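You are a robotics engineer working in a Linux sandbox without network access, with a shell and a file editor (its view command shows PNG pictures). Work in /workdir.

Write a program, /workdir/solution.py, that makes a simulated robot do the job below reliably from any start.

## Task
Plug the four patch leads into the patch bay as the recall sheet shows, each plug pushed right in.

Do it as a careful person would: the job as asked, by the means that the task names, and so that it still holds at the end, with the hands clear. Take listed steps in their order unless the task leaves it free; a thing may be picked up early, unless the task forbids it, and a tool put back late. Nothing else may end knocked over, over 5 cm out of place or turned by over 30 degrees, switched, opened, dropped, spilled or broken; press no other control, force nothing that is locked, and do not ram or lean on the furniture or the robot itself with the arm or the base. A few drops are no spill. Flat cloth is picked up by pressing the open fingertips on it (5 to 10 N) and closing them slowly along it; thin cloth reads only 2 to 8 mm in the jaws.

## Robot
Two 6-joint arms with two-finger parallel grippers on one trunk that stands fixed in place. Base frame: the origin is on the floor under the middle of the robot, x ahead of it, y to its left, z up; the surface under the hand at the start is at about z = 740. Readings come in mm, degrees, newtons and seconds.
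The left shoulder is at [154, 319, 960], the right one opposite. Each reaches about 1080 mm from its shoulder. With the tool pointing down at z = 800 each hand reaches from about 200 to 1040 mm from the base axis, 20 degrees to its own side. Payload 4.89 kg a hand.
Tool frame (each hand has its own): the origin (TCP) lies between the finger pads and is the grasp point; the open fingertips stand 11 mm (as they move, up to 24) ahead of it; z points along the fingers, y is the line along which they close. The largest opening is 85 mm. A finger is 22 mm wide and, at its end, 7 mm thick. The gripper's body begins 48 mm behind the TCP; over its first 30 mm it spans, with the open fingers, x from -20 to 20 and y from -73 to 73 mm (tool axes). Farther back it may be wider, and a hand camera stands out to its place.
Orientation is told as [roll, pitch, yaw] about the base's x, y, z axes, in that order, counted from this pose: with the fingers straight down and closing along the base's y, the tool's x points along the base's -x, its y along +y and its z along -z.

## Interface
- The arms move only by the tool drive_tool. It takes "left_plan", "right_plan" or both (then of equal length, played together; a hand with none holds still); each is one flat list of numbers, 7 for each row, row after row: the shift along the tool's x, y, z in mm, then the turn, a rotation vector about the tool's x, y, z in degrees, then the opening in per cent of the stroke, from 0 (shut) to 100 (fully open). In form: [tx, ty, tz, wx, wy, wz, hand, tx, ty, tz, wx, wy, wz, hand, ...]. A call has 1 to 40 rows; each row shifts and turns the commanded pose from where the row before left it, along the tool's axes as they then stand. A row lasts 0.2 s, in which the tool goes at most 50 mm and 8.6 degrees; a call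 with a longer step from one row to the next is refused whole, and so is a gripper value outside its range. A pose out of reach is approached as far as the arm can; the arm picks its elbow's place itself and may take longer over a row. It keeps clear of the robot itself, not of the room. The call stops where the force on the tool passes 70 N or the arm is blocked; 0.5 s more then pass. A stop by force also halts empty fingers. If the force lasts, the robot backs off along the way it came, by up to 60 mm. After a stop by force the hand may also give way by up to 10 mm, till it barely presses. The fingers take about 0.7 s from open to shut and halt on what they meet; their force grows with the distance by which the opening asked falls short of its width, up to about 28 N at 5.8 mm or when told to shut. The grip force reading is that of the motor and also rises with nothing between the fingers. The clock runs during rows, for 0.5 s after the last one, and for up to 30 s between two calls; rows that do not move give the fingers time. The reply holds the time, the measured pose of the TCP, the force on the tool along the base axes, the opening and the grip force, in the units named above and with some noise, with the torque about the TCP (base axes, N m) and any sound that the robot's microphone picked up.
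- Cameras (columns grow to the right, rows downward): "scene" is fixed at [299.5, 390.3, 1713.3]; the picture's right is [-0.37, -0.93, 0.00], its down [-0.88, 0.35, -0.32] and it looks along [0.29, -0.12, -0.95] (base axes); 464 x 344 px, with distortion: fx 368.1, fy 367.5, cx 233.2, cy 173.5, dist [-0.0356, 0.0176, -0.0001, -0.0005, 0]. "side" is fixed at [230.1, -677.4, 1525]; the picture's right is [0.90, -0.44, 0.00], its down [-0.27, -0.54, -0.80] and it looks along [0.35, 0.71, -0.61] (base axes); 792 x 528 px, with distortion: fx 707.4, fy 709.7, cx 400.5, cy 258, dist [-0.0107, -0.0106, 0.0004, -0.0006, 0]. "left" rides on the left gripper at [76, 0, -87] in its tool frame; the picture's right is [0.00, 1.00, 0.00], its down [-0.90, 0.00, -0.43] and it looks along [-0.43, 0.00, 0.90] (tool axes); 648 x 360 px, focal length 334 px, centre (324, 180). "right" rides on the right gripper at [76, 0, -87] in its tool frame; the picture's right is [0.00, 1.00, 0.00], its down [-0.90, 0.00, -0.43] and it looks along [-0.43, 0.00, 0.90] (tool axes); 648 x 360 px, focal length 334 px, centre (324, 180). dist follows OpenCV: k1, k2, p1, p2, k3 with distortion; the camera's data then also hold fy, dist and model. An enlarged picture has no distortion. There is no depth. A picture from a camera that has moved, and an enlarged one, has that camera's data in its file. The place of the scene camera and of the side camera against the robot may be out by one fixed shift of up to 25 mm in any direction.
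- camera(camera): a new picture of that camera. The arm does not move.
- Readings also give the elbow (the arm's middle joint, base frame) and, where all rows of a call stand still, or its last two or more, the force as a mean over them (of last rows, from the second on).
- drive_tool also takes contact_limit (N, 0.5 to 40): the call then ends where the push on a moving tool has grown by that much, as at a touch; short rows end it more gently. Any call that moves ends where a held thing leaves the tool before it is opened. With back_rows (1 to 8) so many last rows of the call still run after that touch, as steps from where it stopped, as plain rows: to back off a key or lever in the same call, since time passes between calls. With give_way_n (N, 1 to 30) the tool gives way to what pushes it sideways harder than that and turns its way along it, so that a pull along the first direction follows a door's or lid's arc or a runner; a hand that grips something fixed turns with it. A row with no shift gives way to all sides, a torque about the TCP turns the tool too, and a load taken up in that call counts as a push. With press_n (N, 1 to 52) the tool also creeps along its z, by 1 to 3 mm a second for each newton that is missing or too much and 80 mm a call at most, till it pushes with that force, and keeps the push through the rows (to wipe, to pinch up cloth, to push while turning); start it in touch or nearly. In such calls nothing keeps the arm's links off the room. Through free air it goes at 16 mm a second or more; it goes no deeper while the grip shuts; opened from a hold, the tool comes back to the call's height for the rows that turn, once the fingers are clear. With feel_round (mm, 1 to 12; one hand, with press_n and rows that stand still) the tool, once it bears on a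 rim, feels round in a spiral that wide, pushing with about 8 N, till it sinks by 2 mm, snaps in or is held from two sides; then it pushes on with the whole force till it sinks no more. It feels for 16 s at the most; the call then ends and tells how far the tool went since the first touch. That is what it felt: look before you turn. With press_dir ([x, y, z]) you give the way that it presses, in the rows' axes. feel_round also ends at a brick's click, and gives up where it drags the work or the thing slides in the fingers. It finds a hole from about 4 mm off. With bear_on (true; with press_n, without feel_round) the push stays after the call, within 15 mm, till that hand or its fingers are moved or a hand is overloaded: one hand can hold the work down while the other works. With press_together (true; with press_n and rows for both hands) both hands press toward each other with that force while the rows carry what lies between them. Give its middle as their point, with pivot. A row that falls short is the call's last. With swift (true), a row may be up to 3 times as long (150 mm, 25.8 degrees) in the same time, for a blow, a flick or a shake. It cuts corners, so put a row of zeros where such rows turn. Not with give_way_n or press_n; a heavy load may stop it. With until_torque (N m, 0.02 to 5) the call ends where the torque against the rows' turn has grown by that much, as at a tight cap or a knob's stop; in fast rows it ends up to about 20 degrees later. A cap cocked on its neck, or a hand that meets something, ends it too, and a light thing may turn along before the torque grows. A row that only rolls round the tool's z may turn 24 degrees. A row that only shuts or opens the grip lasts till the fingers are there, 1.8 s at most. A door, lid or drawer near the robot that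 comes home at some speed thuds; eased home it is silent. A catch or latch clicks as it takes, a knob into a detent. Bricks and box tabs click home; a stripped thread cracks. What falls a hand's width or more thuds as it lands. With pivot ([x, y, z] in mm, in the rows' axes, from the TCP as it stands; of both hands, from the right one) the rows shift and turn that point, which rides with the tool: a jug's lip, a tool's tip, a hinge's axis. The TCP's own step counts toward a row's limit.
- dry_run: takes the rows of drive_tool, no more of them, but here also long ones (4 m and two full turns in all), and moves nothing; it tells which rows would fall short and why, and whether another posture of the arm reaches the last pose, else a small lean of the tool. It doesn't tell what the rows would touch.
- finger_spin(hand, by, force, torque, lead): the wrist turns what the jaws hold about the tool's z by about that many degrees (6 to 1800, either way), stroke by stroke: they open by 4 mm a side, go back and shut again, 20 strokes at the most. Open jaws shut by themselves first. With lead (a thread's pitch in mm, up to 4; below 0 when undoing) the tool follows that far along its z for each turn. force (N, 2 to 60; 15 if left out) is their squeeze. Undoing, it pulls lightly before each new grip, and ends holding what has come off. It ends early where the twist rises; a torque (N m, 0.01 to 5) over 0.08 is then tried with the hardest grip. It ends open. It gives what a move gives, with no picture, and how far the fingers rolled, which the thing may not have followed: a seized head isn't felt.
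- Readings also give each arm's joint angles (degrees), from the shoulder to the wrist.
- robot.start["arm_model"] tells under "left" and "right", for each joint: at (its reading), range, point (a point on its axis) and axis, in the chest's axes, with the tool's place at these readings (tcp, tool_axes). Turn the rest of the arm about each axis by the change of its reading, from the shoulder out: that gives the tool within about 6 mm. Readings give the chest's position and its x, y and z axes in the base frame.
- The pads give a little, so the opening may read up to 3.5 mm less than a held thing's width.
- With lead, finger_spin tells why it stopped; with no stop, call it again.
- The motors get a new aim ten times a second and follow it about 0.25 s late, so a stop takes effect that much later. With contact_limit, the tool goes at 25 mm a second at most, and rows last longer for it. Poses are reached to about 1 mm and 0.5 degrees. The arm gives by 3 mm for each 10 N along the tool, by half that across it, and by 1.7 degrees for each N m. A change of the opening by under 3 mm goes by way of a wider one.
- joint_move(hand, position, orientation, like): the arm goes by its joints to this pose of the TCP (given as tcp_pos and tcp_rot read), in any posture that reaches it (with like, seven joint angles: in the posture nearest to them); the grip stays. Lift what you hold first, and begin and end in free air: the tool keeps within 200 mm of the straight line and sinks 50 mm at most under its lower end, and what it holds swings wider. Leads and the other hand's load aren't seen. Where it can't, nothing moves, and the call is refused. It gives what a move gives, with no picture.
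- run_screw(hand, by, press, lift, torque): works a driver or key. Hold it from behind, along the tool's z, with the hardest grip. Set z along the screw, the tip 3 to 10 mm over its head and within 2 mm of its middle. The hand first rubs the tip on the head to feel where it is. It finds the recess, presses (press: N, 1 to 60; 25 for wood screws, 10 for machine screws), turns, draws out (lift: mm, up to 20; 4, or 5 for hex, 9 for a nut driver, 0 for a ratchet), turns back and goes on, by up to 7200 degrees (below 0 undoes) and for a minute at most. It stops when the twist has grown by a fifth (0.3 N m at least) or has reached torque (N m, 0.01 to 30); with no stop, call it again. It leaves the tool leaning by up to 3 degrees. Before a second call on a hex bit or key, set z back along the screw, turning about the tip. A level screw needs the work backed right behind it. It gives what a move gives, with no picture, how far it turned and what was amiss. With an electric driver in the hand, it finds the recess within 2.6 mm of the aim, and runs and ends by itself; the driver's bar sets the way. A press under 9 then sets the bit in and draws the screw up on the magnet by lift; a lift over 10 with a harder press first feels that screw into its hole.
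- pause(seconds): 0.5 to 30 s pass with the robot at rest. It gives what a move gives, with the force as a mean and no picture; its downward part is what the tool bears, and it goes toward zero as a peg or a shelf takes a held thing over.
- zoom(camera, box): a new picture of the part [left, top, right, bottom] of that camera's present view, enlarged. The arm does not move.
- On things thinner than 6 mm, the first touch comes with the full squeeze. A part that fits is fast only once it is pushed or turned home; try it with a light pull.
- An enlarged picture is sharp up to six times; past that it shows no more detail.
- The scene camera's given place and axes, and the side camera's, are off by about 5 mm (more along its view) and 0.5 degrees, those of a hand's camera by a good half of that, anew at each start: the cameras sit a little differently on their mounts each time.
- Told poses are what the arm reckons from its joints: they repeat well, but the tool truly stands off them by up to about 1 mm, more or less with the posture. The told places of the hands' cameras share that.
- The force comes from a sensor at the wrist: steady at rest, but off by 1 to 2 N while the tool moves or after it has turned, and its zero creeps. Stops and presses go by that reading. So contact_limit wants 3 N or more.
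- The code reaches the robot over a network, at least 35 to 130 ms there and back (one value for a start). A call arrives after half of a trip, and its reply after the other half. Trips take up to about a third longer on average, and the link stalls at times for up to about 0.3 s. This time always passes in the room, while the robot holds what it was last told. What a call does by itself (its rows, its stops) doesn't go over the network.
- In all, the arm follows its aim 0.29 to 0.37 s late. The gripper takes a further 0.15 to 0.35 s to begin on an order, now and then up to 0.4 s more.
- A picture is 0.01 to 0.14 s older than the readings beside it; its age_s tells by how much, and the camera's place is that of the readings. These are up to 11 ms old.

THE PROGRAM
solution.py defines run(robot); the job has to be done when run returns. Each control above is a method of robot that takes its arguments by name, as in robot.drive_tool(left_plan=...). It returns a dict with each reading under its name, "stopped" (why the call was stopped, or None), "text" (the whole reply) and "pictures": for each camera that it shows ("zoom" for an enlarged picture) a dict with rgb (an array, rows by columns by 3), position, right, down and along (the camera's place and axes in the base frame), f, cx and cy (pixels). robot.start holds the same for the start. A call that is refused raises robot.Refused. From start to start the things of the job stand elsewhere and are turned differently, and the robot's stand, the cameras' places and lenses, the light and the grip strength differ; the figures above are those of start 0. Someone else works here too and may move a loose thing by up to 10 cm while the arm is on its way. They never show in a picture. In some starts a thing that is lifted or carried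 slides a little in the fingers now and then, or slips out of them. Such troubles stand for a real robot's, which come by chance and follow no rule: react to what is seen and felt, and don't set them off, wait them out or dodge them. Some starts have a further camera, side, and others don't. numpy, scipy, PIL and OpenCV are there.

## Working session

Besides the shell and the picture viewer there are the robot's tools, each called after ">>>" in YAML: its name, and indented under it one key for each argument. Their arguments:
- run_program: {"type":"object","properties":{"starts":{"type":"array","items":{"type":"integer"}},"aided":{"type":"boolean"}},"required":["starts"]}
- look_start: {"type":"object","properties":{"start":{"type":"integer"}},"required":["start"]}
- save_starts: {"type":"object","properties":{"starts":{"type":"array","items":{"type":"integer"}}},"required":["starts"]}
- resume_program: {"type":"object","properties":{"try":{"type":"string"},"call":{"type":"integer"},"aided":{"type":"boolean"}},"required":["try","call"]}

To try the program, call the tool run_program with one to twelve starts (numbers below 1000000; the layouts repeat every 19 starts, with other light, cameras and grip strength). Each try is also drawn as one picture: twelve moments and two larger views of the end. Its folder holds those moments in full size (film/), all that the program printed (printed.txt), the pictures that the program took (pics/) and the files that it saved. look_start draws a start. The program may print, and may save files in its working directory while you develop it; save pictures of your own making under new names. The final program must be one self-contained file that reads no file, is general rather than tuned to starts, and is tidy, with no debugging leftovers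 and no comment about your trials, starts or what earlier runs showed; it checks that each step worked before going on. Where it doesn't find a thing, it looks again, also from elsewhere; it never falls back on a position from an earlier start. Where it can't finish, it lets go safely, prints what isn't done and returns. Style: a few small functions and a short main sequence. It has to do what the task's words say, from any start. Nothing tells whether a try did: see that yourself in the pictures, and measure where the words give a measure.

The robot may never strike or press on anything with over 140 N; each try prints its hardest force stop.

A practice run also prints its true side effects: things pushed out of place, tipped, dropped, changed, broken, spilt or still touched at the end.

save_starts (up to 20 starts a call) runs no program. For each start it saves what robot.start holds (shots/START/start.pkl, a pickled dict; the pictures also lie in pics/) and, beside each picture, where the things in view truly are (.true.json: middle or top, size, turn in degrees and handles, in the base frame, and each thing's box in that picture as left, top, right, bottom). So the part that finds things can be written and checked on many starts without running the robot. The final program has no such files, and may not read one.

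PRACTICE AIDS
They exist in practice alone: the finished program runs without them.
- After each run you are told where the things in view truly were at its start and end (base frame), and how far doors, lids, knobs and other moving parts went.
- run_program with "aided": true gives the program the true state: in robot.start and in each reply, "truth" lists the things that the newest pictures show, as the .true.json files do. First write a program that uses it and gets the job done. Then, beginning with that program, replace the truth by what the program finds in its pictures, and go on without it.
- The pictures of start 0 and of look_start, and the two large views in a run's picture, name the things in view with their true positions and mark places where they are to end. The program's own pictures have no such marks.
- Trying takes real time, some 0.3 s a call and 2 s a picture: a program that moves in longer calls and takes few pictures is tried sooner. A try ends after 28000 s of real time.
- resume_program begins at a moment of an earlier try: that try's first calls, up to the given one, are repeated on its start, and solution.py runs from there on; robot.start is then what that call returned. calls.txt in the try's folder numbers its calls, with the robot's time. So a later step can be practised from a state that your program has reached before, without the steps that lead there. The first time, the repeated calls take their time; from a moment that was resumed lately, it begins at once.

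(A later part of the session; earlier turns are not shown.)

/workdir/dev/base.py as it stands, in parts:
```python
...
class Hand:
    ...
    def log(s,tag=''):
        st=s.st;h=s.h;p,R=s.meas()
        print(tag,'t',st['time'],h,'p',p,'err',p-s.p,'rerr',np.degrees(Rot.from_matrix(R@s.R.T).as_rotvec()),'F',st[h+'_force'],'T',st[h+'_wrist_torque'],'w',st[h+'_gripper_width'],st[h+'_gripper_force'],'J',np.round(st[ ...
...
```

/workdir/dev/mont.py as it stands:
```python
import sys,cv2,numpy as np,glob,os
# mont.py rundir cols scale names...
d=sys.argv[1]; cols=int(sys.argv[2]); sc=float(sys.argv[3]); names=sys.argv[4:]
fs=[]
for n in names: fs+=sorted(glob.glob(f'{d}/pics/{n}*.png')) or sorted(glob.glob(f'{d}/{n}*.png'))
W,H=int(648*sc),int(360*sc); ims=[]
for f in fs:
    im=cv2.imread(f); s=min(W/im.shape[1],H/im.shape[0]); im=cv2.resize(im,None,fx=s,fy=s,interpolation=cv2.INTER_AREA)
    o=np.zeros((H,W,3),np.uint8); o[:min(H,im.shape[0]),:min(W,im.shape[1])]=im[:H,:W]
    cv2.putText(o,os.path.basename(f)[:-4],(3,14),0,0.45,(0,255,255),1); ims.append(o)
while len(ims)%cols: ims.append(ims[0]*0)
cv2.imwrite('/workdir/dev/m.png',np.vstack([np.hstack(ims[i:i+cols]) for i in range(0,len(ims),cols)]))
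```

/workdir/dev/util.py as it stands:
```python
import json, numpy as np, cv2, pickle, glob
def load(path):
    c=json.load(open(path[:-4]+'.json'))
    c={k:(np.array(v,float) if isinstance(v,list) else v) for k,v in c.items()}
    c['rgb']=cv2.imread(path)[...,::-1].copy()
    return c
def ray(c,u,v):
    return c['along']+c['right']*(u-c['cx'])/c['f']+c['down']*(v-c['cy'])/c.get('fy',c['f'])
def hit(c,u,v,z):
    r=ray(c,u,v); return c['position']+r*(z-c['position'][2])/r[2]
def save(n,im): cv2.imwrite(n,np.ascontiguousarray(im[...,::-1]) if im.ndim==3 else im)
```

>>> run_program:
  starts: [0]
  aided: true

```text
start 0: the program ran to its end; ended at 59 s after 44 calls; force stops 1, the hardest at 70 N; side effects: sy case is still touched; picture: runs/004_start0/film.png
truly, at the start (base frame, mm): red patch lead middle [734.0, 390.0, 744.0]; red plug middle [623.0, 363.0, 748.0], turned -152.0 degrees; red plug middle [619.0, 410.0, 747.0], turned 114.0 degrees; yellow patch lead middle [792.0, 533.0, 744.0]; yellow plug middle [694.0, 473.0, 747.0], turned -98.0 degrees; yellow plug middle [677.0, 518.0, 747.0], turned 124.0 degrees; blue patch lead middle [584.0, 335.0, 744.0]; blue plug middle [596.0, 221.0, 747.0], turned -119.0 degrees; blue plug middle [548.0, 226.0, 747.0], turned 156.0 degrees; green patch lead middle [537.0, 201.0, 744.0]; green plug middle [528.0, 85.0, 747.0], turned -67.0 degrees; green plug middle [482.0, 99.0, 747.0], turned -105.0 degrees; slider cap middle [540.0, -50.0, 747.0], turned -90.0 degrees; thumb nut middle [475.0, -50.0, 747.0], turned 90.0 degrees; oscillator module middle [670.0, -50.0, 763.0], turned -90.0 degrees; thumb nut middle [540.0, -105.0, 747.0], turned 90.0 degrees
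truly, at the end (base frame, mm): red patch lead middle [734.0, 390.0, 744.0]; red plug middle [623.0, 363.0, 748.0], turned -153.0 degrees; red plug middle [619.0, 410.0, 747.0], turned 114.0 degrees; yellow patch lead middle [792.0, 533.0, 744.0]; yellow plug middle [694.0, 473.0, 747.0], turned -98.0 degrees; yellow plug middle [677.0, 518.0, 747.0], turned 124.0 degrees; blue patch lead middle [658.0, 270.0, 769.0]; blue plug middle [653.0, 150.0, 747.0], turned -176.0 degrees; blue plug middle [718.0, 174.0, 797.0], turned -158.0 degrees; green patch lead middle [714.0, 180.0, 815.0]; green plug middle [754.0, 130.0, 798.0], turned 14.0 degrees; green plug middle [586.0, 115.0, 756.0], turned -39.0 degrees; envelope module middle [670.0, -135.0, 763.0], turned -90.0 degrees; oscillator module middle [670.0, -50.0, 763.0], turned -90.0 degrees; thumb nut middle [540.0, -105.0, 747.0], turned 90.0 degrees; slider cap middle [540.0, -50.0, 747.0], turned -90.0 degrees
3] F [2.2, -3.2, 12.5] T [-0.23, -0.11, -0.1] w 14.0 27.6 J [ 20.  44.   0. 102. 188. 112.  24.]   ['stops so far: 1, the hardest at 70 N']
-30 t 47.0 left p [736.3 126.5 828.3] err [ 0.  -1.8  4.4] rerr [-0.2 -0.7 -0.3] F [3.4, -3.7, 9.5] T [-0.22, -0.13, -0.08] w 14.0 27.5 J [ 20.  45.   0. 102. 188. 112.  24.]   ['stops so far: 1, the hardest at 70 N']
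-32 t 48.4 left p [736.3 126.5 826.3] err [ 0.  -1.8  4.4] rerr [-0.2 -0.5 -0.2] F [2.8, -3.3, 9.7] T [-0.25, -0.1, -0.11] w 14.0 27.7 J [ 20.  45.   0. 102. 188. 112.  24.]   ['stops so far: 1, the hardest at 70 N']
-34 t 49.7 left p [736.3 126.6 824.3] err [ 0.  -1.7  4.4] rerr [-0.2 -0.5 -0.2] F [2.6, -3.3, 9.5] T [-0.25, -0.09, -0.1] w 14.0 28.0 J [ 20.  45.   0. 102. 188. 112.  24.]   ['stops so far: 1, the hardest at 70 N']
[{'name': 'green patch lead', 'centre': [714.0, 180.0, 815.0], 'corners': [[614.0, 130.0, 769.0], [614.0, 130.0, 769.0], [753.0, 130.0, 832.0], [750.0, 228.0, 823.0]], 'top_z': 860.0}, {'name': 'green plug', 'centre': [754.0, 130.0, 798.0], 'size': [14.0, 14.0, 72.0], 'yaw': 14.0, 'tilt': 1, 'foot_top_z': [762.0, 835.0]}, {'name': 'green plug', 'centre': [586.0, 115.0, 756.0], 'size': [14.0, 14.0, 72.0], 'yaw': -39.0, 'tilt': 67, 'foot_top_z': [733.0, 779.0]}, {'name': 'patch bay', 'centre': [718.0, 198.0, 766.0], 'size': [220.0, 112.0, 52.0], 'yaw': -78.0, 'tilt': 0, 'foot_top_z': [740.0, 792.0]}]
 t 52.9 left p [736.2 126.5 824.3] err [-0.1 -1.8  4.4] rerr [-0.2 -0.6 -0.3] F [1.2, 0.9, -0.4] T [-0.08, 0.14, 0.02] w 29.6 0.1 J [ 20.  45.   0. 102. 188. 112.  24.]   ['stops so far: 1, the hardest at 70 N']
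 t 54.9 left p [666.9 114.3 890.5] err [-0.2  0.7 -0.1] rerr [0.1 0.  0.1] F [1.6, 1.2, -1.6] T [-0.08, 0.07, -0.03] w 29.6 0.1 J [ 24.  33.   0. 111. 183. 115.  27.]   ['stops so far: 1, the hardest at 70 N']
 t 59.1 left p [ 399.9  449.7 1000.7] err [-0.1 -0.3  0.7] rerr [ 0.2 -0.1 -0.1] F [1.1, 0.8, -0.7] T [-0.09, 0.2, -0.01] w 29.6 0.0 J [-28. -22.   0. 129. 106.  90. -28.]   ['stops so far: 1, the hardest at 70 N']
[{'name': 'green patch lead', 'centre': [714.0, 180.0, 815.0], 'corners': [[614.0, 130.0, 769.0], [614.0, 130.0, 769.0], [753.0, 130.0, 832.0], [750.0, 228.0, 823.0]], 'top_z': 860.0}, {'name': 'green plug', 'centre': [754.0, 130.0, 798.0], 'size': [14.0, 14.0, 72.0], 'yaw': 14.0, 'tilt': 1, 'foot_top_z': [762.0, 834.0]}, {'name': 'green plug', 'centre': [586.0, 115.0, 756.0], 'size': [14.0, 14.0, 72.0], 'yaw': -39.0, 'tilt': 67, 'foot_top_z': [733.0, 779.0]}]
```

```bash
cd /workdir; cut -c1-190 runs/004_start0/printed.txt | head -28;  python3 dev/mont.py runs/004_start0 3 0.8 00[1-9] 01 02 03 04 05
```

```text
[(array([528.,  85., 747.]), array([-0.3, -1. ,  0. ])), (array([482.,  99., 747.]), array([-0.3, -1. ,  0. ]))]
 t 1.8 right p [ 560.1 -100.3  999.8] err [ 0.1 -0.3 -0.2] rerr [0.1 0.  0. ] F [0.9, -0.2, 0.2] T [0.02, 0.14, 0.01] w 85.2 0.0 J [ 20.  15.   0.  95. 109.  90.  20.]   []
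 t 6.0 right p [667.4 -94.4 861.6] err [-1.7  2.4 12.7] rerr [-6.7 -3.5  1. ] F [3.8, -0.9, -2.6] T [0.34, -0.08, 0.37] w 85.2 0.1 J [ -4.  60.   0.  68.  14.  14. -44.] STOP stopped in row 
 t 9.2 left p [599.8 280.  899.5] err [-0.2  0.  -0.5] rerr [ 0.1 -0.1  0.1] F [-0.4, 0.2, 0.2] T [-0.02, -0.07, 0.01] w 29.6 0.1 J [  1.  16.   0. 109. 125.  90.   1.]   ['stops so far: 1, 
 t 12.9 left p [535.2 109.3 865.5] err [-0.1  0.2 -0.7] rerr [0.  0.1 0.1] F [-0.3, -0.1, 0.6] T [0.06, -0.09, 0.04] w 29.6 0.0 J [  1.  23.   0. 114. 122.  47.  69.]   ['stops so far: 1, th
 t 14.7 left p [534.6 109.9 776.1] err [-0.7  0.8 -0.1] rerr [ 0.   0.1 -0. ] F [-0.5, -0.5, 1.0] T [0.14, -0.13, 0.05] w 29.6 0.1 J [  1.  34.   0. 116. 135.  47.  69.]   ['stops so far: 1,
 t 16.6 left p [535.5 109.8 765.5] err [ 0.2  0.7 -0.7] rerr [ 0.   0.1 -0. ] F [-0.3, 0.4, -0.4] T [-0.08, -0.02, 0.04] w 29.6 0.1 J [  1.  35.   0. 116. 136.  47.  69.]   ['stops so far: 1
 t 18.7 left p [535.4 109.8 765.6] err [ 0.1  0.7 -0.6] rerr [ 0.   0.1 -0. ] F [0.1, 0.7, -0.4] T [-0.11, 0.02, 0.01] w 14.0 27.5 J [  1.  35.   0. 116. 136.  47.  69.]   ['stops so far: 1,
plug in tool [ 5.1 -0.1 31.5]
 t 21.6 left p [535.5 109.9 885.3] err [ 0.2  0.8 -0.9] rerr [ 0.   0.1 -0. ] F [-0.1, 0.3, -0.9] T [-0.1, 0.0, 0.0] w 14.0 27.2 J [  1.  21.   0. 114. 119.  47.  69.]   ['stops so far: 1, t
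 t 27.2 left p [677.5 116.2 913.4] err [-0.1  0.4 -0.5] rerr [0.2 0.1 0. ] F [1.2, 1.0, -1.9] T [-0.1, 0.08, 0.0] w 14.0 28.2 J [ 23.  31.   0. 109. 179. 114.  26.]   ['stops so far: 1, the 
 t 30.2 left p [736.  129.1 861.3] err [-0.3  0.8 -0.6] rerr [0.2 0.1 0. ] F [0.6, 1.0, -1.0] T [-0.11, 0.07, -0.02] w 14.0 28.0 J [ 20.  41.   0. 102. 183. 112.  24.]   ['stops so far: 1, t
2 t 32.4 left p [735.8 129.1 855.6] err [-0.5  0.8 -0.3] rerr [0.2 0.1 0. ] F [1.4, 1.2, -1.1] T [-0.13, 0.13, -0.03] w 14.0 27.7 J [ 20.  42.   0. 102. 184. 112.  24.]   ['stops so far: 1, 
-2 t 34.0 left p [735.7 129.3 852. ] err [-0.6  1.   0.1] rerr [ 0.2 -0.1  0. ] F [1.7, 1.0, 1.4] T [-0.1, 0.08, -0.02] w 14.0 27.6 J [ 20.  42.   0. 102. 184. 112.  24.]   ['stops so far: 1
-6 t 35.6 left p [735.7 128.4 851.3] err [-0.6  0.1  3.4] rerr [ 0.2 -0.5 -0. ] F [2.0, 0.9, 8.4] T [-0.12, -0.05, -0.04] w 14.0 27.8 J [ 20.  42.   0. 102. 185. 112.  24.]   ['stops so far:
-10 t 37.1 left p [736.2 127.4 843.1] err [-0.1 -0.9 -0.8] rerr [-0.4  0.  -0.3] F [2.7, -4.1, -0.2] T [-0.36, 0.02, -0.1] w 14.0 28.0 J [ 20.  43.   0. 102. 186. 112.  24.]   ['stops so far
-14 t 38.7 left p [736.2 127.1 840.7] err [-0.1 -1.2  0.8] rerr [-0.3 -0.1 -0.3] F [0.7, -3.2, 4.1] T [-0.32, 0.07, -0.08] w 14.0 27.5 J [ 20.  43.   0. 102. 186. 112.  24.]   ['stops so far
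-18 t 40.2 left p [736.1 127.  837.1] err [-0.2 -1.3  1.2] rerr [-0.2 -0.  -0.2] F [0.9, -3.0, 2.7] T [-0.29, 0.01, -0.09] w 14.0 27.7 J [ 20.  44.   0. 102. 186. 112.  24.]   ['stops so far
-21 t 41.6 left p [735.9 127.  835.1] err [-0.4 -1.3  2.2] rerr [-0.3 -0.3 -0.3] F [3.1, -4.0, 4.7] T [-0.27, -0.05, -0.09] w 14.0 28.0 J [ 20.  44.   0. 102. 187. 112.  24.]   ['stops so fa
-24 t 43.0 left p [736.1 126.9 833.6] err [-0.2 -1.4  3.7] rerr [-0.2 -0.5 -0.2] F [2.7, -3.8, 8.1] T [-0.22, -0.04, -0.07] w 14.0 28.1 J [ 20.  44.   0. 102. 187. 112.  24.]   ['stops so fa
-26 t 44.3 left p [736.  126.8 832.9] err [-0.3 -1.5  5. ] rerr [-0.2 -0.5 -0.2] F [2.5, -3.5, 10.1] T [-0.22, -0.07, -0.08] w 14.0 27.9 J [ 20.  44.   0. 102. 188. 112.  24.]   ['stops so f
-28 t 45.7 left p [735.8 126.6 832.5] err [-0.5 -1.7  6.6] rerr [-0.2 -0.8 -0.3] F [2.2, -3.2, 12.5] T [-0.23, -0.11, -0.1] w 14.0 27.6 J [ 20.  44.   0. 102. 188. 112.  24.]   ['stops so fa
-30 t 47.0 left p [736.3 126.5 828.3] err [ 0.  -1.8  4.4] rerr [-0.2 -0.7 -0.3] F [3.4, -3.7, 9.5] T [-0.22, -0.13, -0.08] w 14.0 27.5 J [ 20.  45.   0. 102. 188. 112.  24.]   ['stops so fa
-32 t 48.4 left p [736.3 126.5 826.3] err [ 0.  -1.8  4.4] rerr [-0.2 -0.5 -0.2] F [2.8, -3.3, 9.7] T [-0.25, -0.1, -0.11] w 14.0 27.7 J [ 20.  45.   0. 102. 188. 112.  24.]   ['stops so far
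-34 t 49.7 left p [736.3 126.6 824.3] err [ 0.  -1.7  4.4] rerr [-0.2 -0.5 -0.2] F [2.6, -3.3, 9.5] T [-0.25, -0.09, -0.1] w 14.0 28.0 J [ 20.  45.   0. 102. 188. 112.  24.]   ['stops so far
[{'name': 'green patch lead', 'centre': [714.0, 180.0, 815.0], 'corners': [[614.0, 130.0, 769.0], [614.0, 130.0, 769.0], [753.0, 130.0, 832.0], [750.0, 228.0, 823.0]], 'top_z': 860.0}, {'nam
 t 52.9 left p [736.2 126.5 824.3] err [-0.1 -1.8  4.4] rerr [-0.2 -0.6 -0.3] F [1.2, 0.9, -0.4] T [-0.08, 0.14, 0.02] w 29.6 0.1 J [ 20.  45.   0. 102. 188. 112.  24.]   ['stops so far: 1, 
 t 54.9 left p [666.9 114.3 890.5] err [-0.2  0.7 -0.1] rerr [0.1 0.  0.1] F [1.6, 1.2, -1.6] T [-0.08, 0.07, -0.03] w 29.6 0.1 J [ 24.  33.   0. 111. 183. 115.  27.]   ['stops so far: 1, th
```

View /workdir/dev/m.png

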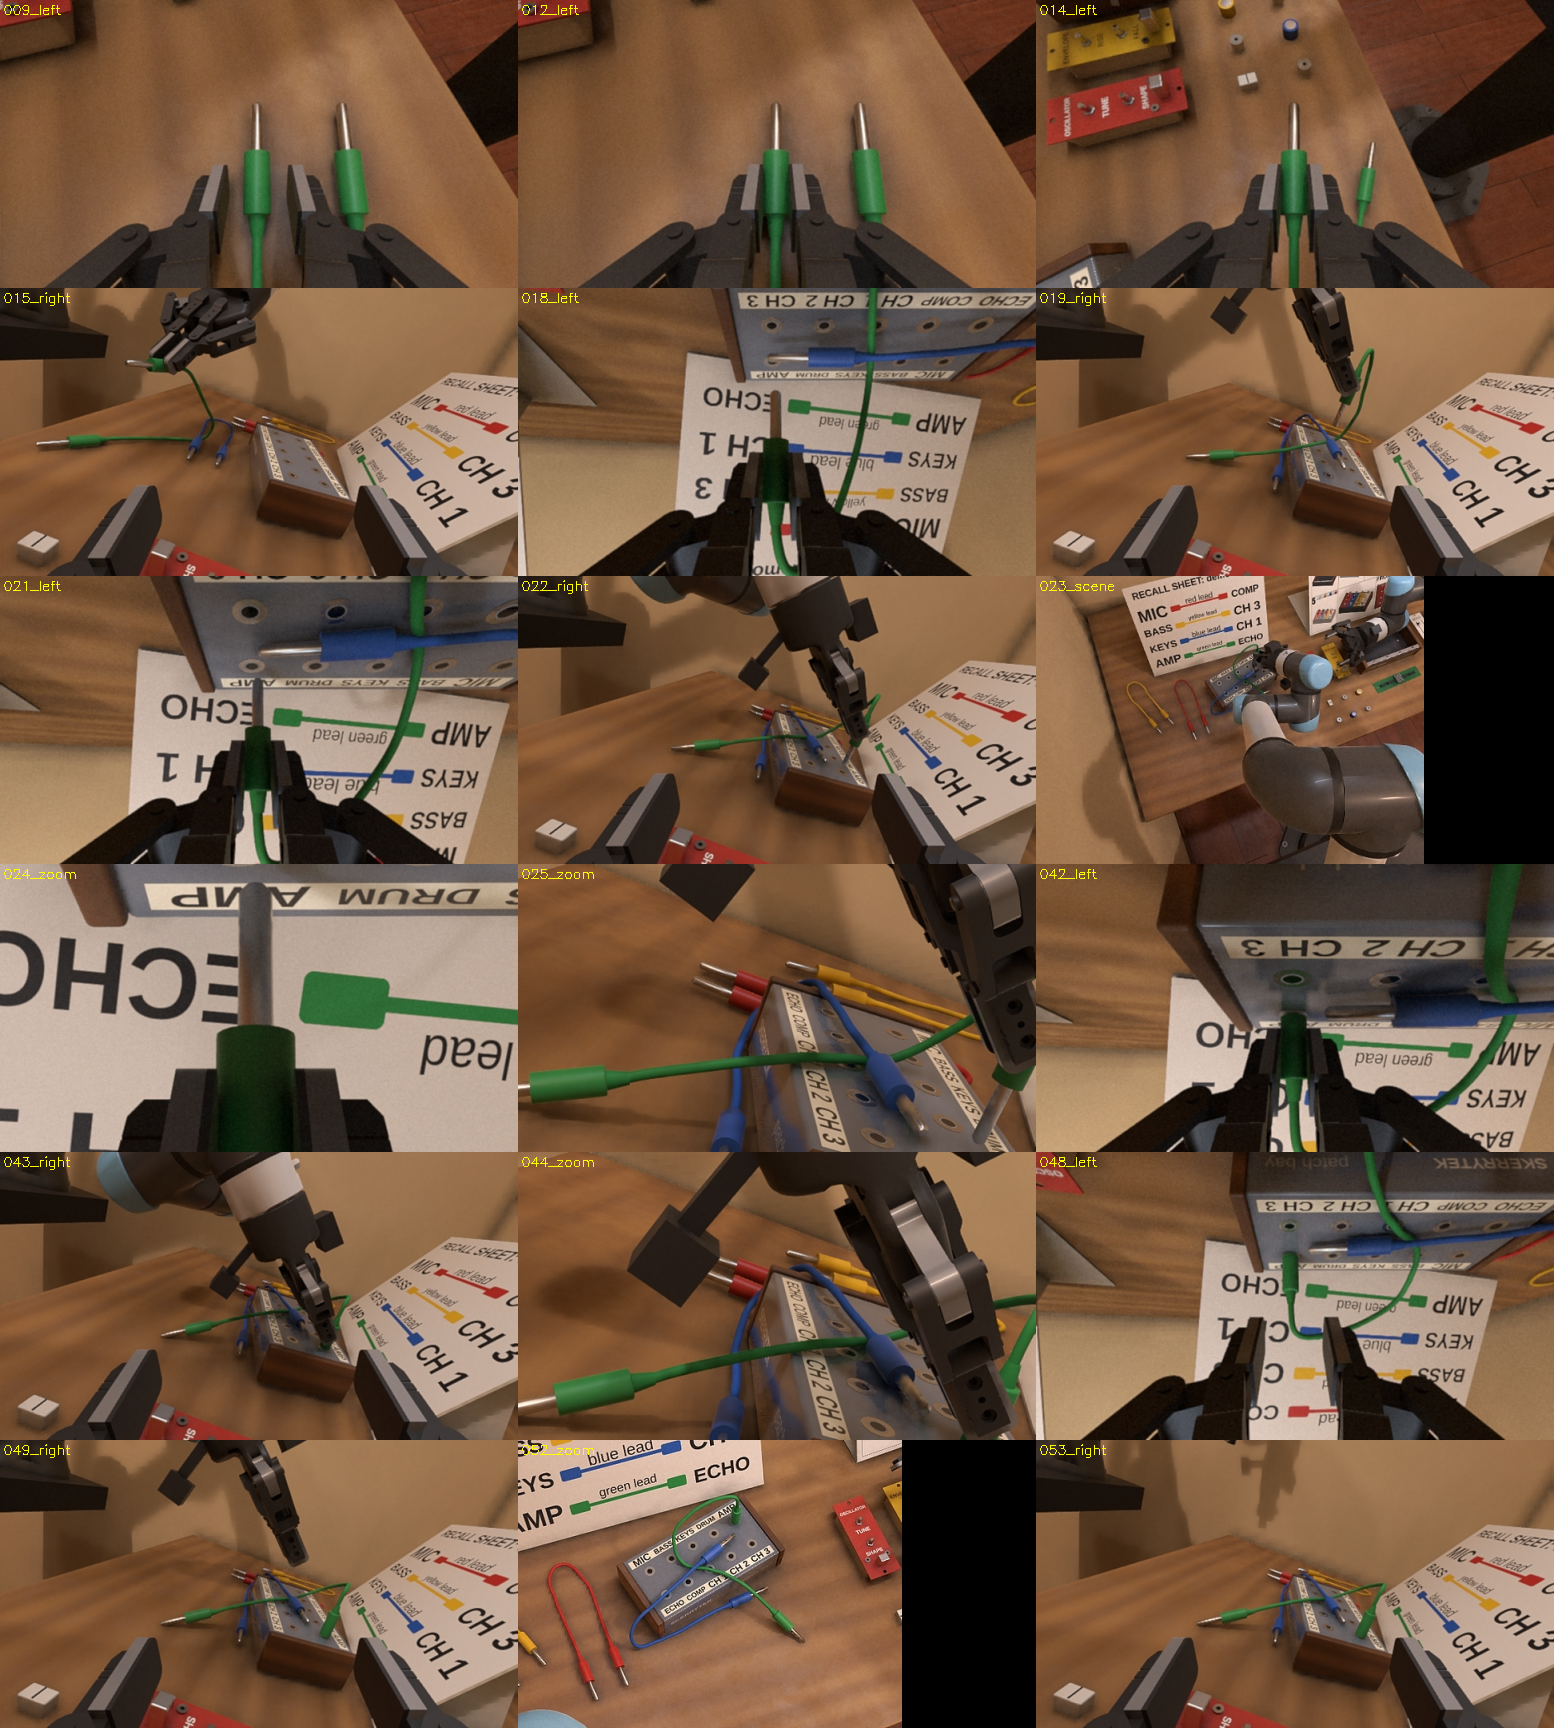

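```bash
cd /workdir/dev; cat > geo2.py <<'EOF'
from util import *
import glob
def proj(c,P):
    Q=P-c['position']; z=Q@c['along']
    return np.stack([c['cx']+c['f']*(Q@c['right'])/z,c['cy']+c['f']*(Q@c['down'])/z],-1)
c=load('../runs/003_start0/pics/010_left.png')
A=np.column_stack([c['right'],c['down'],c['along']]); c['position']=c['position']+A@[0.8,3.14,-4.12]
a=np.radians(11.64);u=np.array([np.cos(a),np.sin(a),0]); v=np.array([-u[1],u[0],0])
X,Y=np.meshgrid(np.arange(70,-70,-.333),np.arange(130,-130,-.333),indexing='ij')
uv=proj(c,np.array([717.22,197.26,790.35])+X[...,None]*u+Y[...,None]*v).astype(np.float32)
o=cv2.remap(c['rgb'],uv[...,0],uv[...,1],cv2.INTER_CUBIC)
for k in range(0,780,30): o[:6,k]=255
for k in range(0,420,30): o[k,:6]=255
save('m.png',o)
for s in range(19):
    th={}
    for f in glob.glob(f'../shots/{s}/pics/*.true.json'):
        for t in json.load(open(f))['things']: th[(t['name'],tuple(t['centre']))]=t
    sc=sorted(k[1] for k in th if k[0]=='slider cap'); 
    d=pickle.load(open(f'../shots/{s}/start.pkl','rb'))
    print(s,sc,max(k[1][1] for k in th if 'plug' in k[0]),max(c[1] for t in th.values() if 'corners' in t for c in t['corners']),d['left_tcp_pos'])
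EOF
python3 geo2.py
```

```text
0 [(540.0, -50.0, 747.0)] 518.0 566.0 [391.0, 544.3, 1000.5]
1 [(590.0, 0.0, 747.0)] 585.0 589.0 [315.3, 463.4, 1083.8]
2 [(640.0, -100.0, 747.0)] 403.0 391.0 [476.1, 438.0, 1011.4]
3 [(640.0, -100.0, 747.0)] 452.0 448.0 [415.4, 376.3, 1095.3]
4 [(640.0, -100.0, 747.0)] 487.0 476.0 [448.0, 336.4, 1060.2]
5 [(590.0, -100.0, 747.0)] 451.0 519.0 [362.2, 427.5, 1090.9]
6 [(590.0, 0.0, 747.0)] 544.0 544.0 [425.0, 561.3, 1014.3]
7 [(740.0, -50.0, 747.0)] 504.0 559.0 [450.7, 463.9, 1030.0]
8 [(740.0, -50.0, 747.0)] 566.0 557.0 [455.2, 400.0, 1071.1]
9 [(690.0, -100.0, 747.0)] 484.0 481.0 [472.2, 441.7, 1011.3]
10 [(640.0, -100.0, 747.0)] 469.0 563.0 [483.0, 424.2, 1008.8]
11 [(640.0, -100.0, 747.0)] 446.0 444.0 [510.6, 422.9, 1069.4]
12 [(640.0, -100.0, 747.0)] 480.0 471.0 [422.6, 368.2, 1096.3]
13 [(690.0, -100.0, 747.0)] 514.0 537.0 [429.5, 360.3, 1054.1]
14 [(640.0, -100.0, 747.0)] 441.0 533.0 [432.4, 356.6, 1070.9]
15 [(540.0, -100.0, 747.0)] 514.0 547.0 [357.3, 431.9, 1072.8]
16 [(590.0, 0.0, 747.0)] 534.0 563.0 [487.5, 590.4, 1033.5]
17 [(540.0, -50.0, 747.0)] 551.0 627.0 [448.1, 498.1, 1041.9]
18 [(740.0, -100.0, 747.0)] 440.0 436.0 [396.5, 396.4, 1036.8]
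```

View /workdir/dev/m.png

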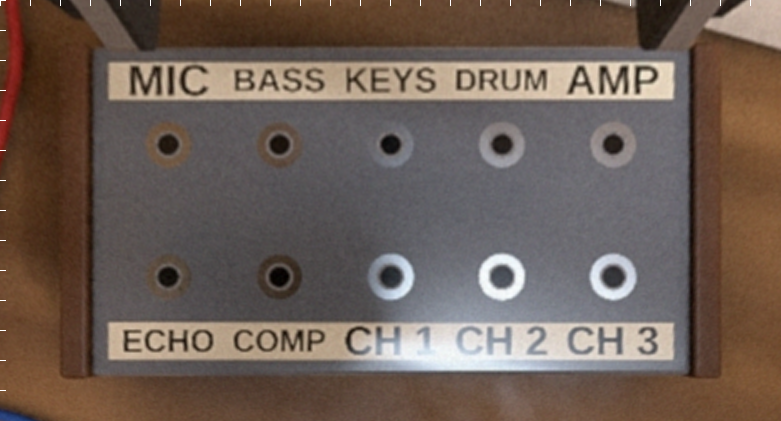

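```bash
cd /workdir/dev; cat > p0_head.py <<'EOF'
"""Plugs four patch leads into the patch bay as the recall sheet shows, with the left hand."""
import cv2
import numpy as np
from scipy.optimize import least_squares, minimize
from scipy.spatial.transform import Rotation

# What the recall sheet says, and the bay's labels (back row, front row; left to right).
SHEET = {"red": ("MIC", "COMP"), "yellow": ("BASS", "CH 3"),
         "blue": ("KEYS", "CH 1"), "green": ("AMP", "ECHO")}
LABELS = ["MIC", "BASS", "KEYS", "DRUM", "AMP", "ECHO", "COMP", "CH 1", "CH 2", "CH 3"]

# Sizes in mm. The bay's frame lies in the middle of its panel: x to the back, y to the left.
TABLE_Z = 740.0
BAY_HALF = np.array([56.0, 110.0])
BAY_HEIGHT = 50.0
JACKS = np.array([[x, y, 0.0] for x in (22, -22) for y in (74, 37, 0, -37, -74)])
PIN_LENGTH, PIN_RADIUS = 30.0, 3.2
BODY_LENGTH, BODY_RADIUS = 30.0, 7.0
UP = np.array([0.0, 0.0, 1.0])
TOOL_DOWN = np.diag([-1.0, 1.0, -1.0])


# ---------------------------------------------------------------- geometry

def unit(v):
    return v / np.linalg.norm(v, axis=-1, keepdims=True)


def turn(axis, degrees):
    return Rotation.from_rotvec(np.radians(degrees) * np.asarray(axis, float)).as_matrix()


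def tool_axes(rpy):
    return Rotation.from_euler("xyz", rpy, degrees=True).as_matrix() @ TOOL_DOWN


def tool_rpy(axes):
    return Rotation.from_matrix(axes @ TOOL_DOWN).as_euler("xyz", degrees=True)


class Frame:
    """A level frame, given by its origin and its turn about the vertical."""

    def __init__(self, origin, yaw):
        self.origin, self.yaw, self.axes = np.array(origin, float), float(yaw), turn(UP, yaw)

    def to_base(self, points):
        return self.origin + np.asarray(points, float) @ self.axes.T

    def from_base(self, points):
        return (np.asarray(points, float) - self.origin) @ self.axes

    def grid(self, xs, ys):
        x, y = np.meshgrid(xs, ys, indexing="ij")
        return self.to_base(np.stack([x, y, 0 * x], -1))


class View:
    """A picture with its camera; mount is a correction (shift, turn) in the camera's axes."""

    def __init__(self, picture, mount=np.zeros(6)):
        self.picture, self.rgb = picture, picture["rgb"]
        axes = np.column_stack([picture[k] for k in ("right", "down", "along")])
        self.position = np.asarray(picture["position"], float) + axes @ mount[:3]
        self.axes = axes @ turn(mount[3:], 1.0)
        self.focal = np.array([picture["f"], picture.get("fy", picture["f"])])
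        self.centre = np.array([picture["cx"], picture["cy"]]) - 0.5
        self.dist = picture.get("dist", (0.0, 0.0))

    def project(self, points):
        local = (points - self.position) @ self.axes
        flat = local[..., :2] / np.maximum(local[..., 2:], 1.0)
        r2 = np.minimum((flat ** 2).sum(-1, keepdims=True), 2.0)
        return flat * (1 + self.dist[0] * r2 + self.dist[1] * r2 ** 2) * self.focal + self.centre

    def ray(self, pixel):
        return unit(self.axes @ np.append((pixel - self.centre) / self.focal, 1.0))

    def sample(self, image, points, outside=0.0):
        """The image's values where a two-dimensional array of points shows."""
        pixels = self.project(points).astype(np.float32)
        return cv2.remap(image, pixels, None, cv2.INTER_LINEAR, borderValue=(outside,) * 3)
EOF
cat > p1_bay.py <<'EOF'


# ---------------------------------------------------------------- finding the bay

def bay_pattern(step):
    """The bay from above as two layers: brightness, and blue against red."""
    x, y = np.meshgrid(np.arange(-60, 61, step), np.arange(-114, 115, step), indexing="ij")
    panel = (abs(x) < 54) & (abs(y) < 100)
    strips = (abs(abs(x) - 43.5) < 6.5) & (abs(y) < 94)
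    holes = np.hypot(x[..., None] - JACKS[:, 0], y[..., None] - JACKS[:, 1]).min(-1) < 3.6
    layers = [0.3 * panel + 0.6 * strips - 1.0 * holes, 1.0 * (panel & ~strips) + 0.5 * strips]
    return [cv2.GaussianBlur(np.float32(layer), (0, 0), 0.7) for layer in layers]


def spot_bay(view, centre, reach):
    """The best match of the bay within reach of centre, and how good it is (up to 1)."""
    step = 2.0
    pattern, span = bay_pattern(step), np.arange(-reach - 114, reach + 115, step)
    logs = np.log(view.rgb.astype(np.float32) + 8)
    layers = [logs[..., 1], logs[..., 2] - logs[..., 0]]
    best = (None, -1.0)
    for yaw in np.arange(-60, 61, 3):
        frame = Frame([centre[0], centre[1], TABLE_Z + BAY_HEIGHT], yaw)
        grid = frame.grid(span, span)
        score = sum(cv2.matchTemplate(view.sample(a, grid, float(a.mean())) - a.mean(), b, cv2.TM_CCOEFF_NORMED)
                    for a, b in zip(layers, pattern)) / 2
        i, j = np.unravel_index(score.argmax(), score.shape)
        if score[i, j] > best[1]:
            best = (Frame(frame.to_base([span[i] + 60, span[j] + 114, 0]), yaw), float(score[i, j]))
    return best


def spot_holes(view, bay, reach):
    """Pixels of the free jacks, each sought within reach of where bay puts it."""
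    step = 0.25
    span = np.arange(-reach - 6, reach + 6.1, step)
    radius = np.hypot(*np.meshgrid(*[np.arange(-6, 6.1, step)] * 2))
    disc = cv2.GaussianBlur(np.float32(radius > 3.4), (0, 0), 2.5)
    grey = np.log(view.rgb.astype(np.float32).mean(-1) + 20)
    found = {}
    for k, jack in enumerate(JACKS):
        frame = Frame(bay.to_base(jack), bay.yaw)
        patch = view.sample(grey, frame.grid(span, span), 4.0) - 4.0
        score = cv2.matchTemplate(patch, disc, cv2.TM_CCOEFF_NORMED, mask=np.float32(radius < 6))
        score = np.nan_to_num(score, nan=0, posinf=0, neginf=0)
        i, j = np.unravel_index(score.argmax(), score.shape)
        if score[i, j] > 0.8 and 0 < min(i, j) and max(i, j) < len(score) - 1:
            around = np.maximum(score - score[i, j] + 0.03, 0)
            offset = (np.indices(score.shape) * around).sum((1, 2)) / around.sum() * step - reach
            found[k] = view.project(frame.to_base([*offset, 0]))
    return found


def calibrate(pictures, bay):
    """The bay's pose and the hand camera's mount that explain the jacks in all pictures."""
    seen = []
    for picture in pictures:
        view = View(picture)
        near, score = spot_bay(view, bay.origin, 30)
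        if score > 0.45:
            seen.append((picture, spot_holes(view, near, 5)))
    seen = [(p, holes) for p, holes in seen if len(holes) >= 4]
    if len(seen) < 4:
        return None

    def misfit(x):
        jacks = Frame(x[:3], x[3]).to_base(JACKS)
        errors = [(View(p, x[4:]).project(jacks[list(h)]) - list(h.values())).ravel() for p, h in seen]
        return np.concatenate(errors + [x[4:7] / 10, x[7:] / 0.6])

    fit = least_squares(misfit, [*bay.origin, bay.yaw, 0, 0, 0, 0, 0, 0], loss="soft_l1", f_scale=0.5)
    print("DBG calib", np.round(fit.x, 2), [len(h) for _, h in seen], np.median(abs(fit.fun)), np.std(fit.fun))
    return (Frame(fit.x[:3], fit.x[3]), fit.x[4:]) if np.median(abs(fit.fun)) < 1.0 else None
EOF
cat p0_head.py p1_bay.py > lib.py; cat > t1.py <<'EOF'
from lib import *
from util import *
import time
np.set_printoptions(precision=2,suppress=True,linewidth=200)
for s in range(19):
    d=pickle.load(open(f'../shots/{s}/start.pkl','rb'))
    t=time.time(); b,sc=spot_bay(View(d['pictures']['scene']),[750,200],350); print(s,b.origin,b.yaw,round(sc,2),round(time.time()-t,1))
P=[load(f'../runs/003_start0/pics/{n}_left.png') for n in ['008','010','013','016','020','034']]
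print([round(spot_bay(View(p),[718,198],30)[1],2) for p in P])
calibrate(P,Frame([725,190,790],10))
EOF
python3 t1.py
```

```text
0 [1265.37   97.48  790.  ] -51.0 0.82 2.6
1 [777.22 222.61 790.  ] -3.0 0.79 2.2
2 [793.01 116.04 790.  ] 6.0 0.83 1.9
3 [800.68 135.26 790.  ] -3.0 0.83 2.0
4 [821.19 138.1  790.  ] -9.0 0.8 1.9
5 [748.01 162.05 790.  ] -3.0 0.81 2.0
6 [767.35 246.93 790.  ] -18.0 0.8 2.1
7 [902. 220. 790.] 0.0 0.84 2.5
8 [913.98 204.59 790.  ] 3.0 0.85 2.2
9 [858.86 120.95 790.  ] 6.0 0.79 1.8
10 [792.24 120.1  790.  ] 3.0 0.81 2.0
11 [819.83 156.46 790.  ] -6.0 0.83 2.0
12 [829.14 174.13 790.  ] 6.0 0.84 1.7
13 [863.3  155.82 790.  ] 15.0 0.77 1.8
14 [818.33 128.65 790.  ] 12.0 0.84 1.7
15 [706.76 171.32 790.  ] 6.0 0.77 1.9
16 [1173.72  481.25  790.  ] -6.0 0.82 2.0
17 [1241.54  375.5   790.  ] -21.0 0.9 1.9
18 [879.49 136.69 790.  ] 3.0 0.8 2.1
[0.73, 0.78, 0.79, 0.77, 0.59, 0.6]
DBG calib [717.25 197.26 790.39  11.64   0.71   2.96  -4.     0.05  -0.03   0.03] [10, 10, 10, 10, 8, 10] 0.16585978144561864 0.25026165200137857
```

```bash
cd /workdir/dev; python3 - <<'EOF'
s=open('p1_bay.py').read()
s=s.replace('''    best = (None, -1.0)
''','''    grain = np.float32(np.indices((len(span), len(span))).sum(0) % 2) * 0.06  # blank areas must not match
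    best = (None, -1.0)
''').replace('''        score = sum(cv2.matchTemplate(view.sample(a, grid, float(a.mean())) - a.mean(), b, cv2.TM_CCOEFF_NORMED)
''','''        score = sum(cv2.matchTemplate(view.sample(a - a.mean(), grid) + grain, b, cv2.TM_CCOEFF_NORMED)
''')
open('p1_bay.py','w').write(s)
EOF
cat > p2_arm.py <<'EOF'


# ---------------------------------------------------------------- the arms

class Arm:
    """One arm. Moves start from the measured pose; orientations are [roll, pitch, yaw]."""

    def __init__(self, robot, side):
        self.robot, self.side, self.mount = robot, side, np.zeros(6)
        self.take(robot.start)
        self.opening = self.width

    def take(self, reply):
        self.reply = reply
        self.position = np.array(reply[self.side + "_tcp_pos"], float)
        self.rpy = np.array(reply[self.side + "_tcp_rot"], float)
        self.axes = tool_axes(self.rpy)
        self.force = np.array(reply[self.side + "_force"], float)
        self.width = reply[self.side + "_gripper_width"]
        self.joints = np.array(reply[self.side + "_joint angles"], float)

    def drive(self, rows, **options):
        """Runs the rows; tells whether they ran to their end."""
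        percent = float(np.clip(self.opening / 0.85, 0, 100))
        for first in range(0, len(rows), 40):
            plan = [float(x) for row in rows[first:first + 40] for x in (*row, percent)]
            self.take(self.robot.drive_tool(**{self.side + "_plan": plan}, **options))
            dbg_log(self, options)
            if self.reply["stopped"]:
                return False
        return True

    def follow(self, poses, rest=1, **options):
        rows, position, axes = [], self.position, self.axes
        for point, rpy in poses:
            turned = tool_axes(rpy)
            spin = Rotation.from_matrix(axes.T @ turned).as_rotvec(degrees=True)
            rows.append([*axes.T @ (point - position), *spin])
            position, axes = point, turned
        return self.drive(rows + [[0] * 6] * rest, **options)

    def move(self, position, rpy=None, step=35.0, pivot=np.zeros(3), **options):
        rpy = self.rpy if rpy is None else rpy
        return self.follow(between((self.position, self.rpy), (position, rpy), step, pivot), **options)

    def grip(self, opening):
        self.opening = opening
        self.drive([[0] * 6] * 2)

    def look(self, box=None):
        if box is None:
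            return View(self.robot.camera(camera=self.side)["pictures"][self.side], self.mount)
        return View(self.robot.zoom(camera=self.side, box=box)["pictures"]["zoom"], self.mount)


def between(start, end, step, pivot=np.zeros(3)):
    """Poses, one a row, that take the tool point pivot along a straight line."""
    (p0, r0), (p1, r1) = [(np.asarray(p, float), np.asarray(r, float)) for p, r in (start, end)]
    a, b = p0 + tool_axes(r0) @ pivot, p1 + tool_axes(r1) @ pivot
    count = int(np.ceil(max(np.linalg.norm(b - a) / step, np.linalg.norm(r1 - r0) / min(7.0, step / 3), 1)))
    shares = np.arange(1, count + 1) / count
    return [(a + (b - a) * t - tool_axes(r0 + (r1 - r0) * t) @ pivot, r0 + (r1 - r0) * t) for t in shares]


def viewpoint(target, distance, rpy, above=0.0):
    """The tool pose whose camera sees target from that far, so many degrees above its axis."""
    angle = np.radians(25.5 + above)
    sight = np.array([-np.sin(angle), 0, np.cos(angle)])
    return np.asarray(target) - tool_axes(rpy) @ (CAMERA + sight * distance), np.array(rpy, float)
EOF
sed -i 's/^UP = np.array/CAMERA = np.array([76.0, 0.0, -87.0])\nUP = np.array/' p0_head.py
cat > dbg.py <<'EOF'


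np.set_printoptions(precision=1, suppress=True, linewidth=200)
def dbg_log(a, options):
    r = a.reply
    extra = [l for l in r['text'].split('\n') if not l.startswith(('left', 'right', 'chest', 'time', 'stops so far'))]
    print('   .', r['time'], a.side[0], a.position, a.rpy, 'F', a.force, 'w', a.width, 'J', np.round(a.joints).astype(int), options or '', (r['stopped'] or '')[:150], [e[:200] for e in extra if not e.startswith('stopped')] or '')
def dbg_truth(robot, r, tag='TRUTH'):
    if 'truth' in r: print(tag, [{k: t[k] for k in ('name', 'centre', 'tilt', 'yaw', 'corners') if k in t} for t in r['truth'] if 'p' in t['name'] and ('plug' in t['name'] or 'patch' in t['name'])])
EOF
cat p0_head.py p1_bay.py p2_arm.py dbg.py > lib.py; python3 t1.py | cut -c1-60 | paste - - ; cat lib.py - > ../solution.py <<'EOF'
def run(robot):
    L,R=Arm(robot,'left'),Arm(robot,'right')
    R.move([400,-380,1120],[0,0,0])
    bay,sc=spot_bay(View(robot.start['pictures']['scene']),[750,200],350)
    print(bay.origin,bay.yaw,sc)
    L.move([L.position[0],L.position[1],1060],[0,0,0])
    pics=[]
    for dist,r in [(300,[0,0,0]),(200,[0,10,-60]),(200,[0,-20,0]),(200,[0,10,60]),(190,[0,10,0])]:
        L.move(*viewpoint(bay.origin,dist,np.add(r,[0,0,bay.yaw]),8),rest=2); pics.append(L.look().picture)
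    bay,L.mount=calibrate(pics,bay)
    print('BAY',list(bay.origin),bay.yaw,list(L.mount))
    for dx,dy in [(-160,-60),(-140,120),(-30,260)]:
        t=bay.origin+[dx,dy,-50]
        L.move(*viewpoint(t,400,[0,5,0],10),rest=2); L.look()
    r=robot.camera(camera='scene'); dbg_truth(robot,r)
EOF
```

```text
0 [716.03 186.65 790.  ] 12.0 0.77 2.4	1 [777.22 222.61 790.  ] -3.0 0.78 1.7
2 [793.01 116.04 790.  ] 6.0 0.82 1.4	3 [800.68 135.26 790.  ] -3.0 0.82 1.4
4 [821.19 138.1  790.  ] -9.0 0.79 1.3	5 [748.12 164.05 790.  ] -3.0 0.8 1.4
6 [767.35 246.93 790.  ] -18.0 0.79 1.5	7 [902. 220. 790.] 0.0 0.83 1.3
8 [913.98 204.59 790.  ] 3.0 0.84 1.3	9 [858.86 120.95 790.  ] 6.0 0.78 1.3
10 [792.24 120.1  790.  ] 3.0 0.81 1.3	11 [819.83 156.46 790.  ] -6.0 0.82 1.3
12 [829.14 174.13 790.  ] 6.0 0.84 1.8	13 [863.3  155.82 790.  ] 15.0 0.76 2.2
14 [818.33 128.65 790.  ] 12.0 0.83 1.9	15 [706.76 171.32 790.  ] 6.0 0.76 2.3
16 [764.41 230.8  790.  ] 3.0 0.79 1.9	17 [717.67 213.22 790.  ] -9.0 0.81 1.7
18 [879.49 136.69 790.  ] 3.0 0.79 1.7	[0.72, 0.78, 0.78, 0.76, 0.59, 0.6]
DBG calib [717.25 197.26 790.39  11.64   0.71   2.96  -4.   	
```

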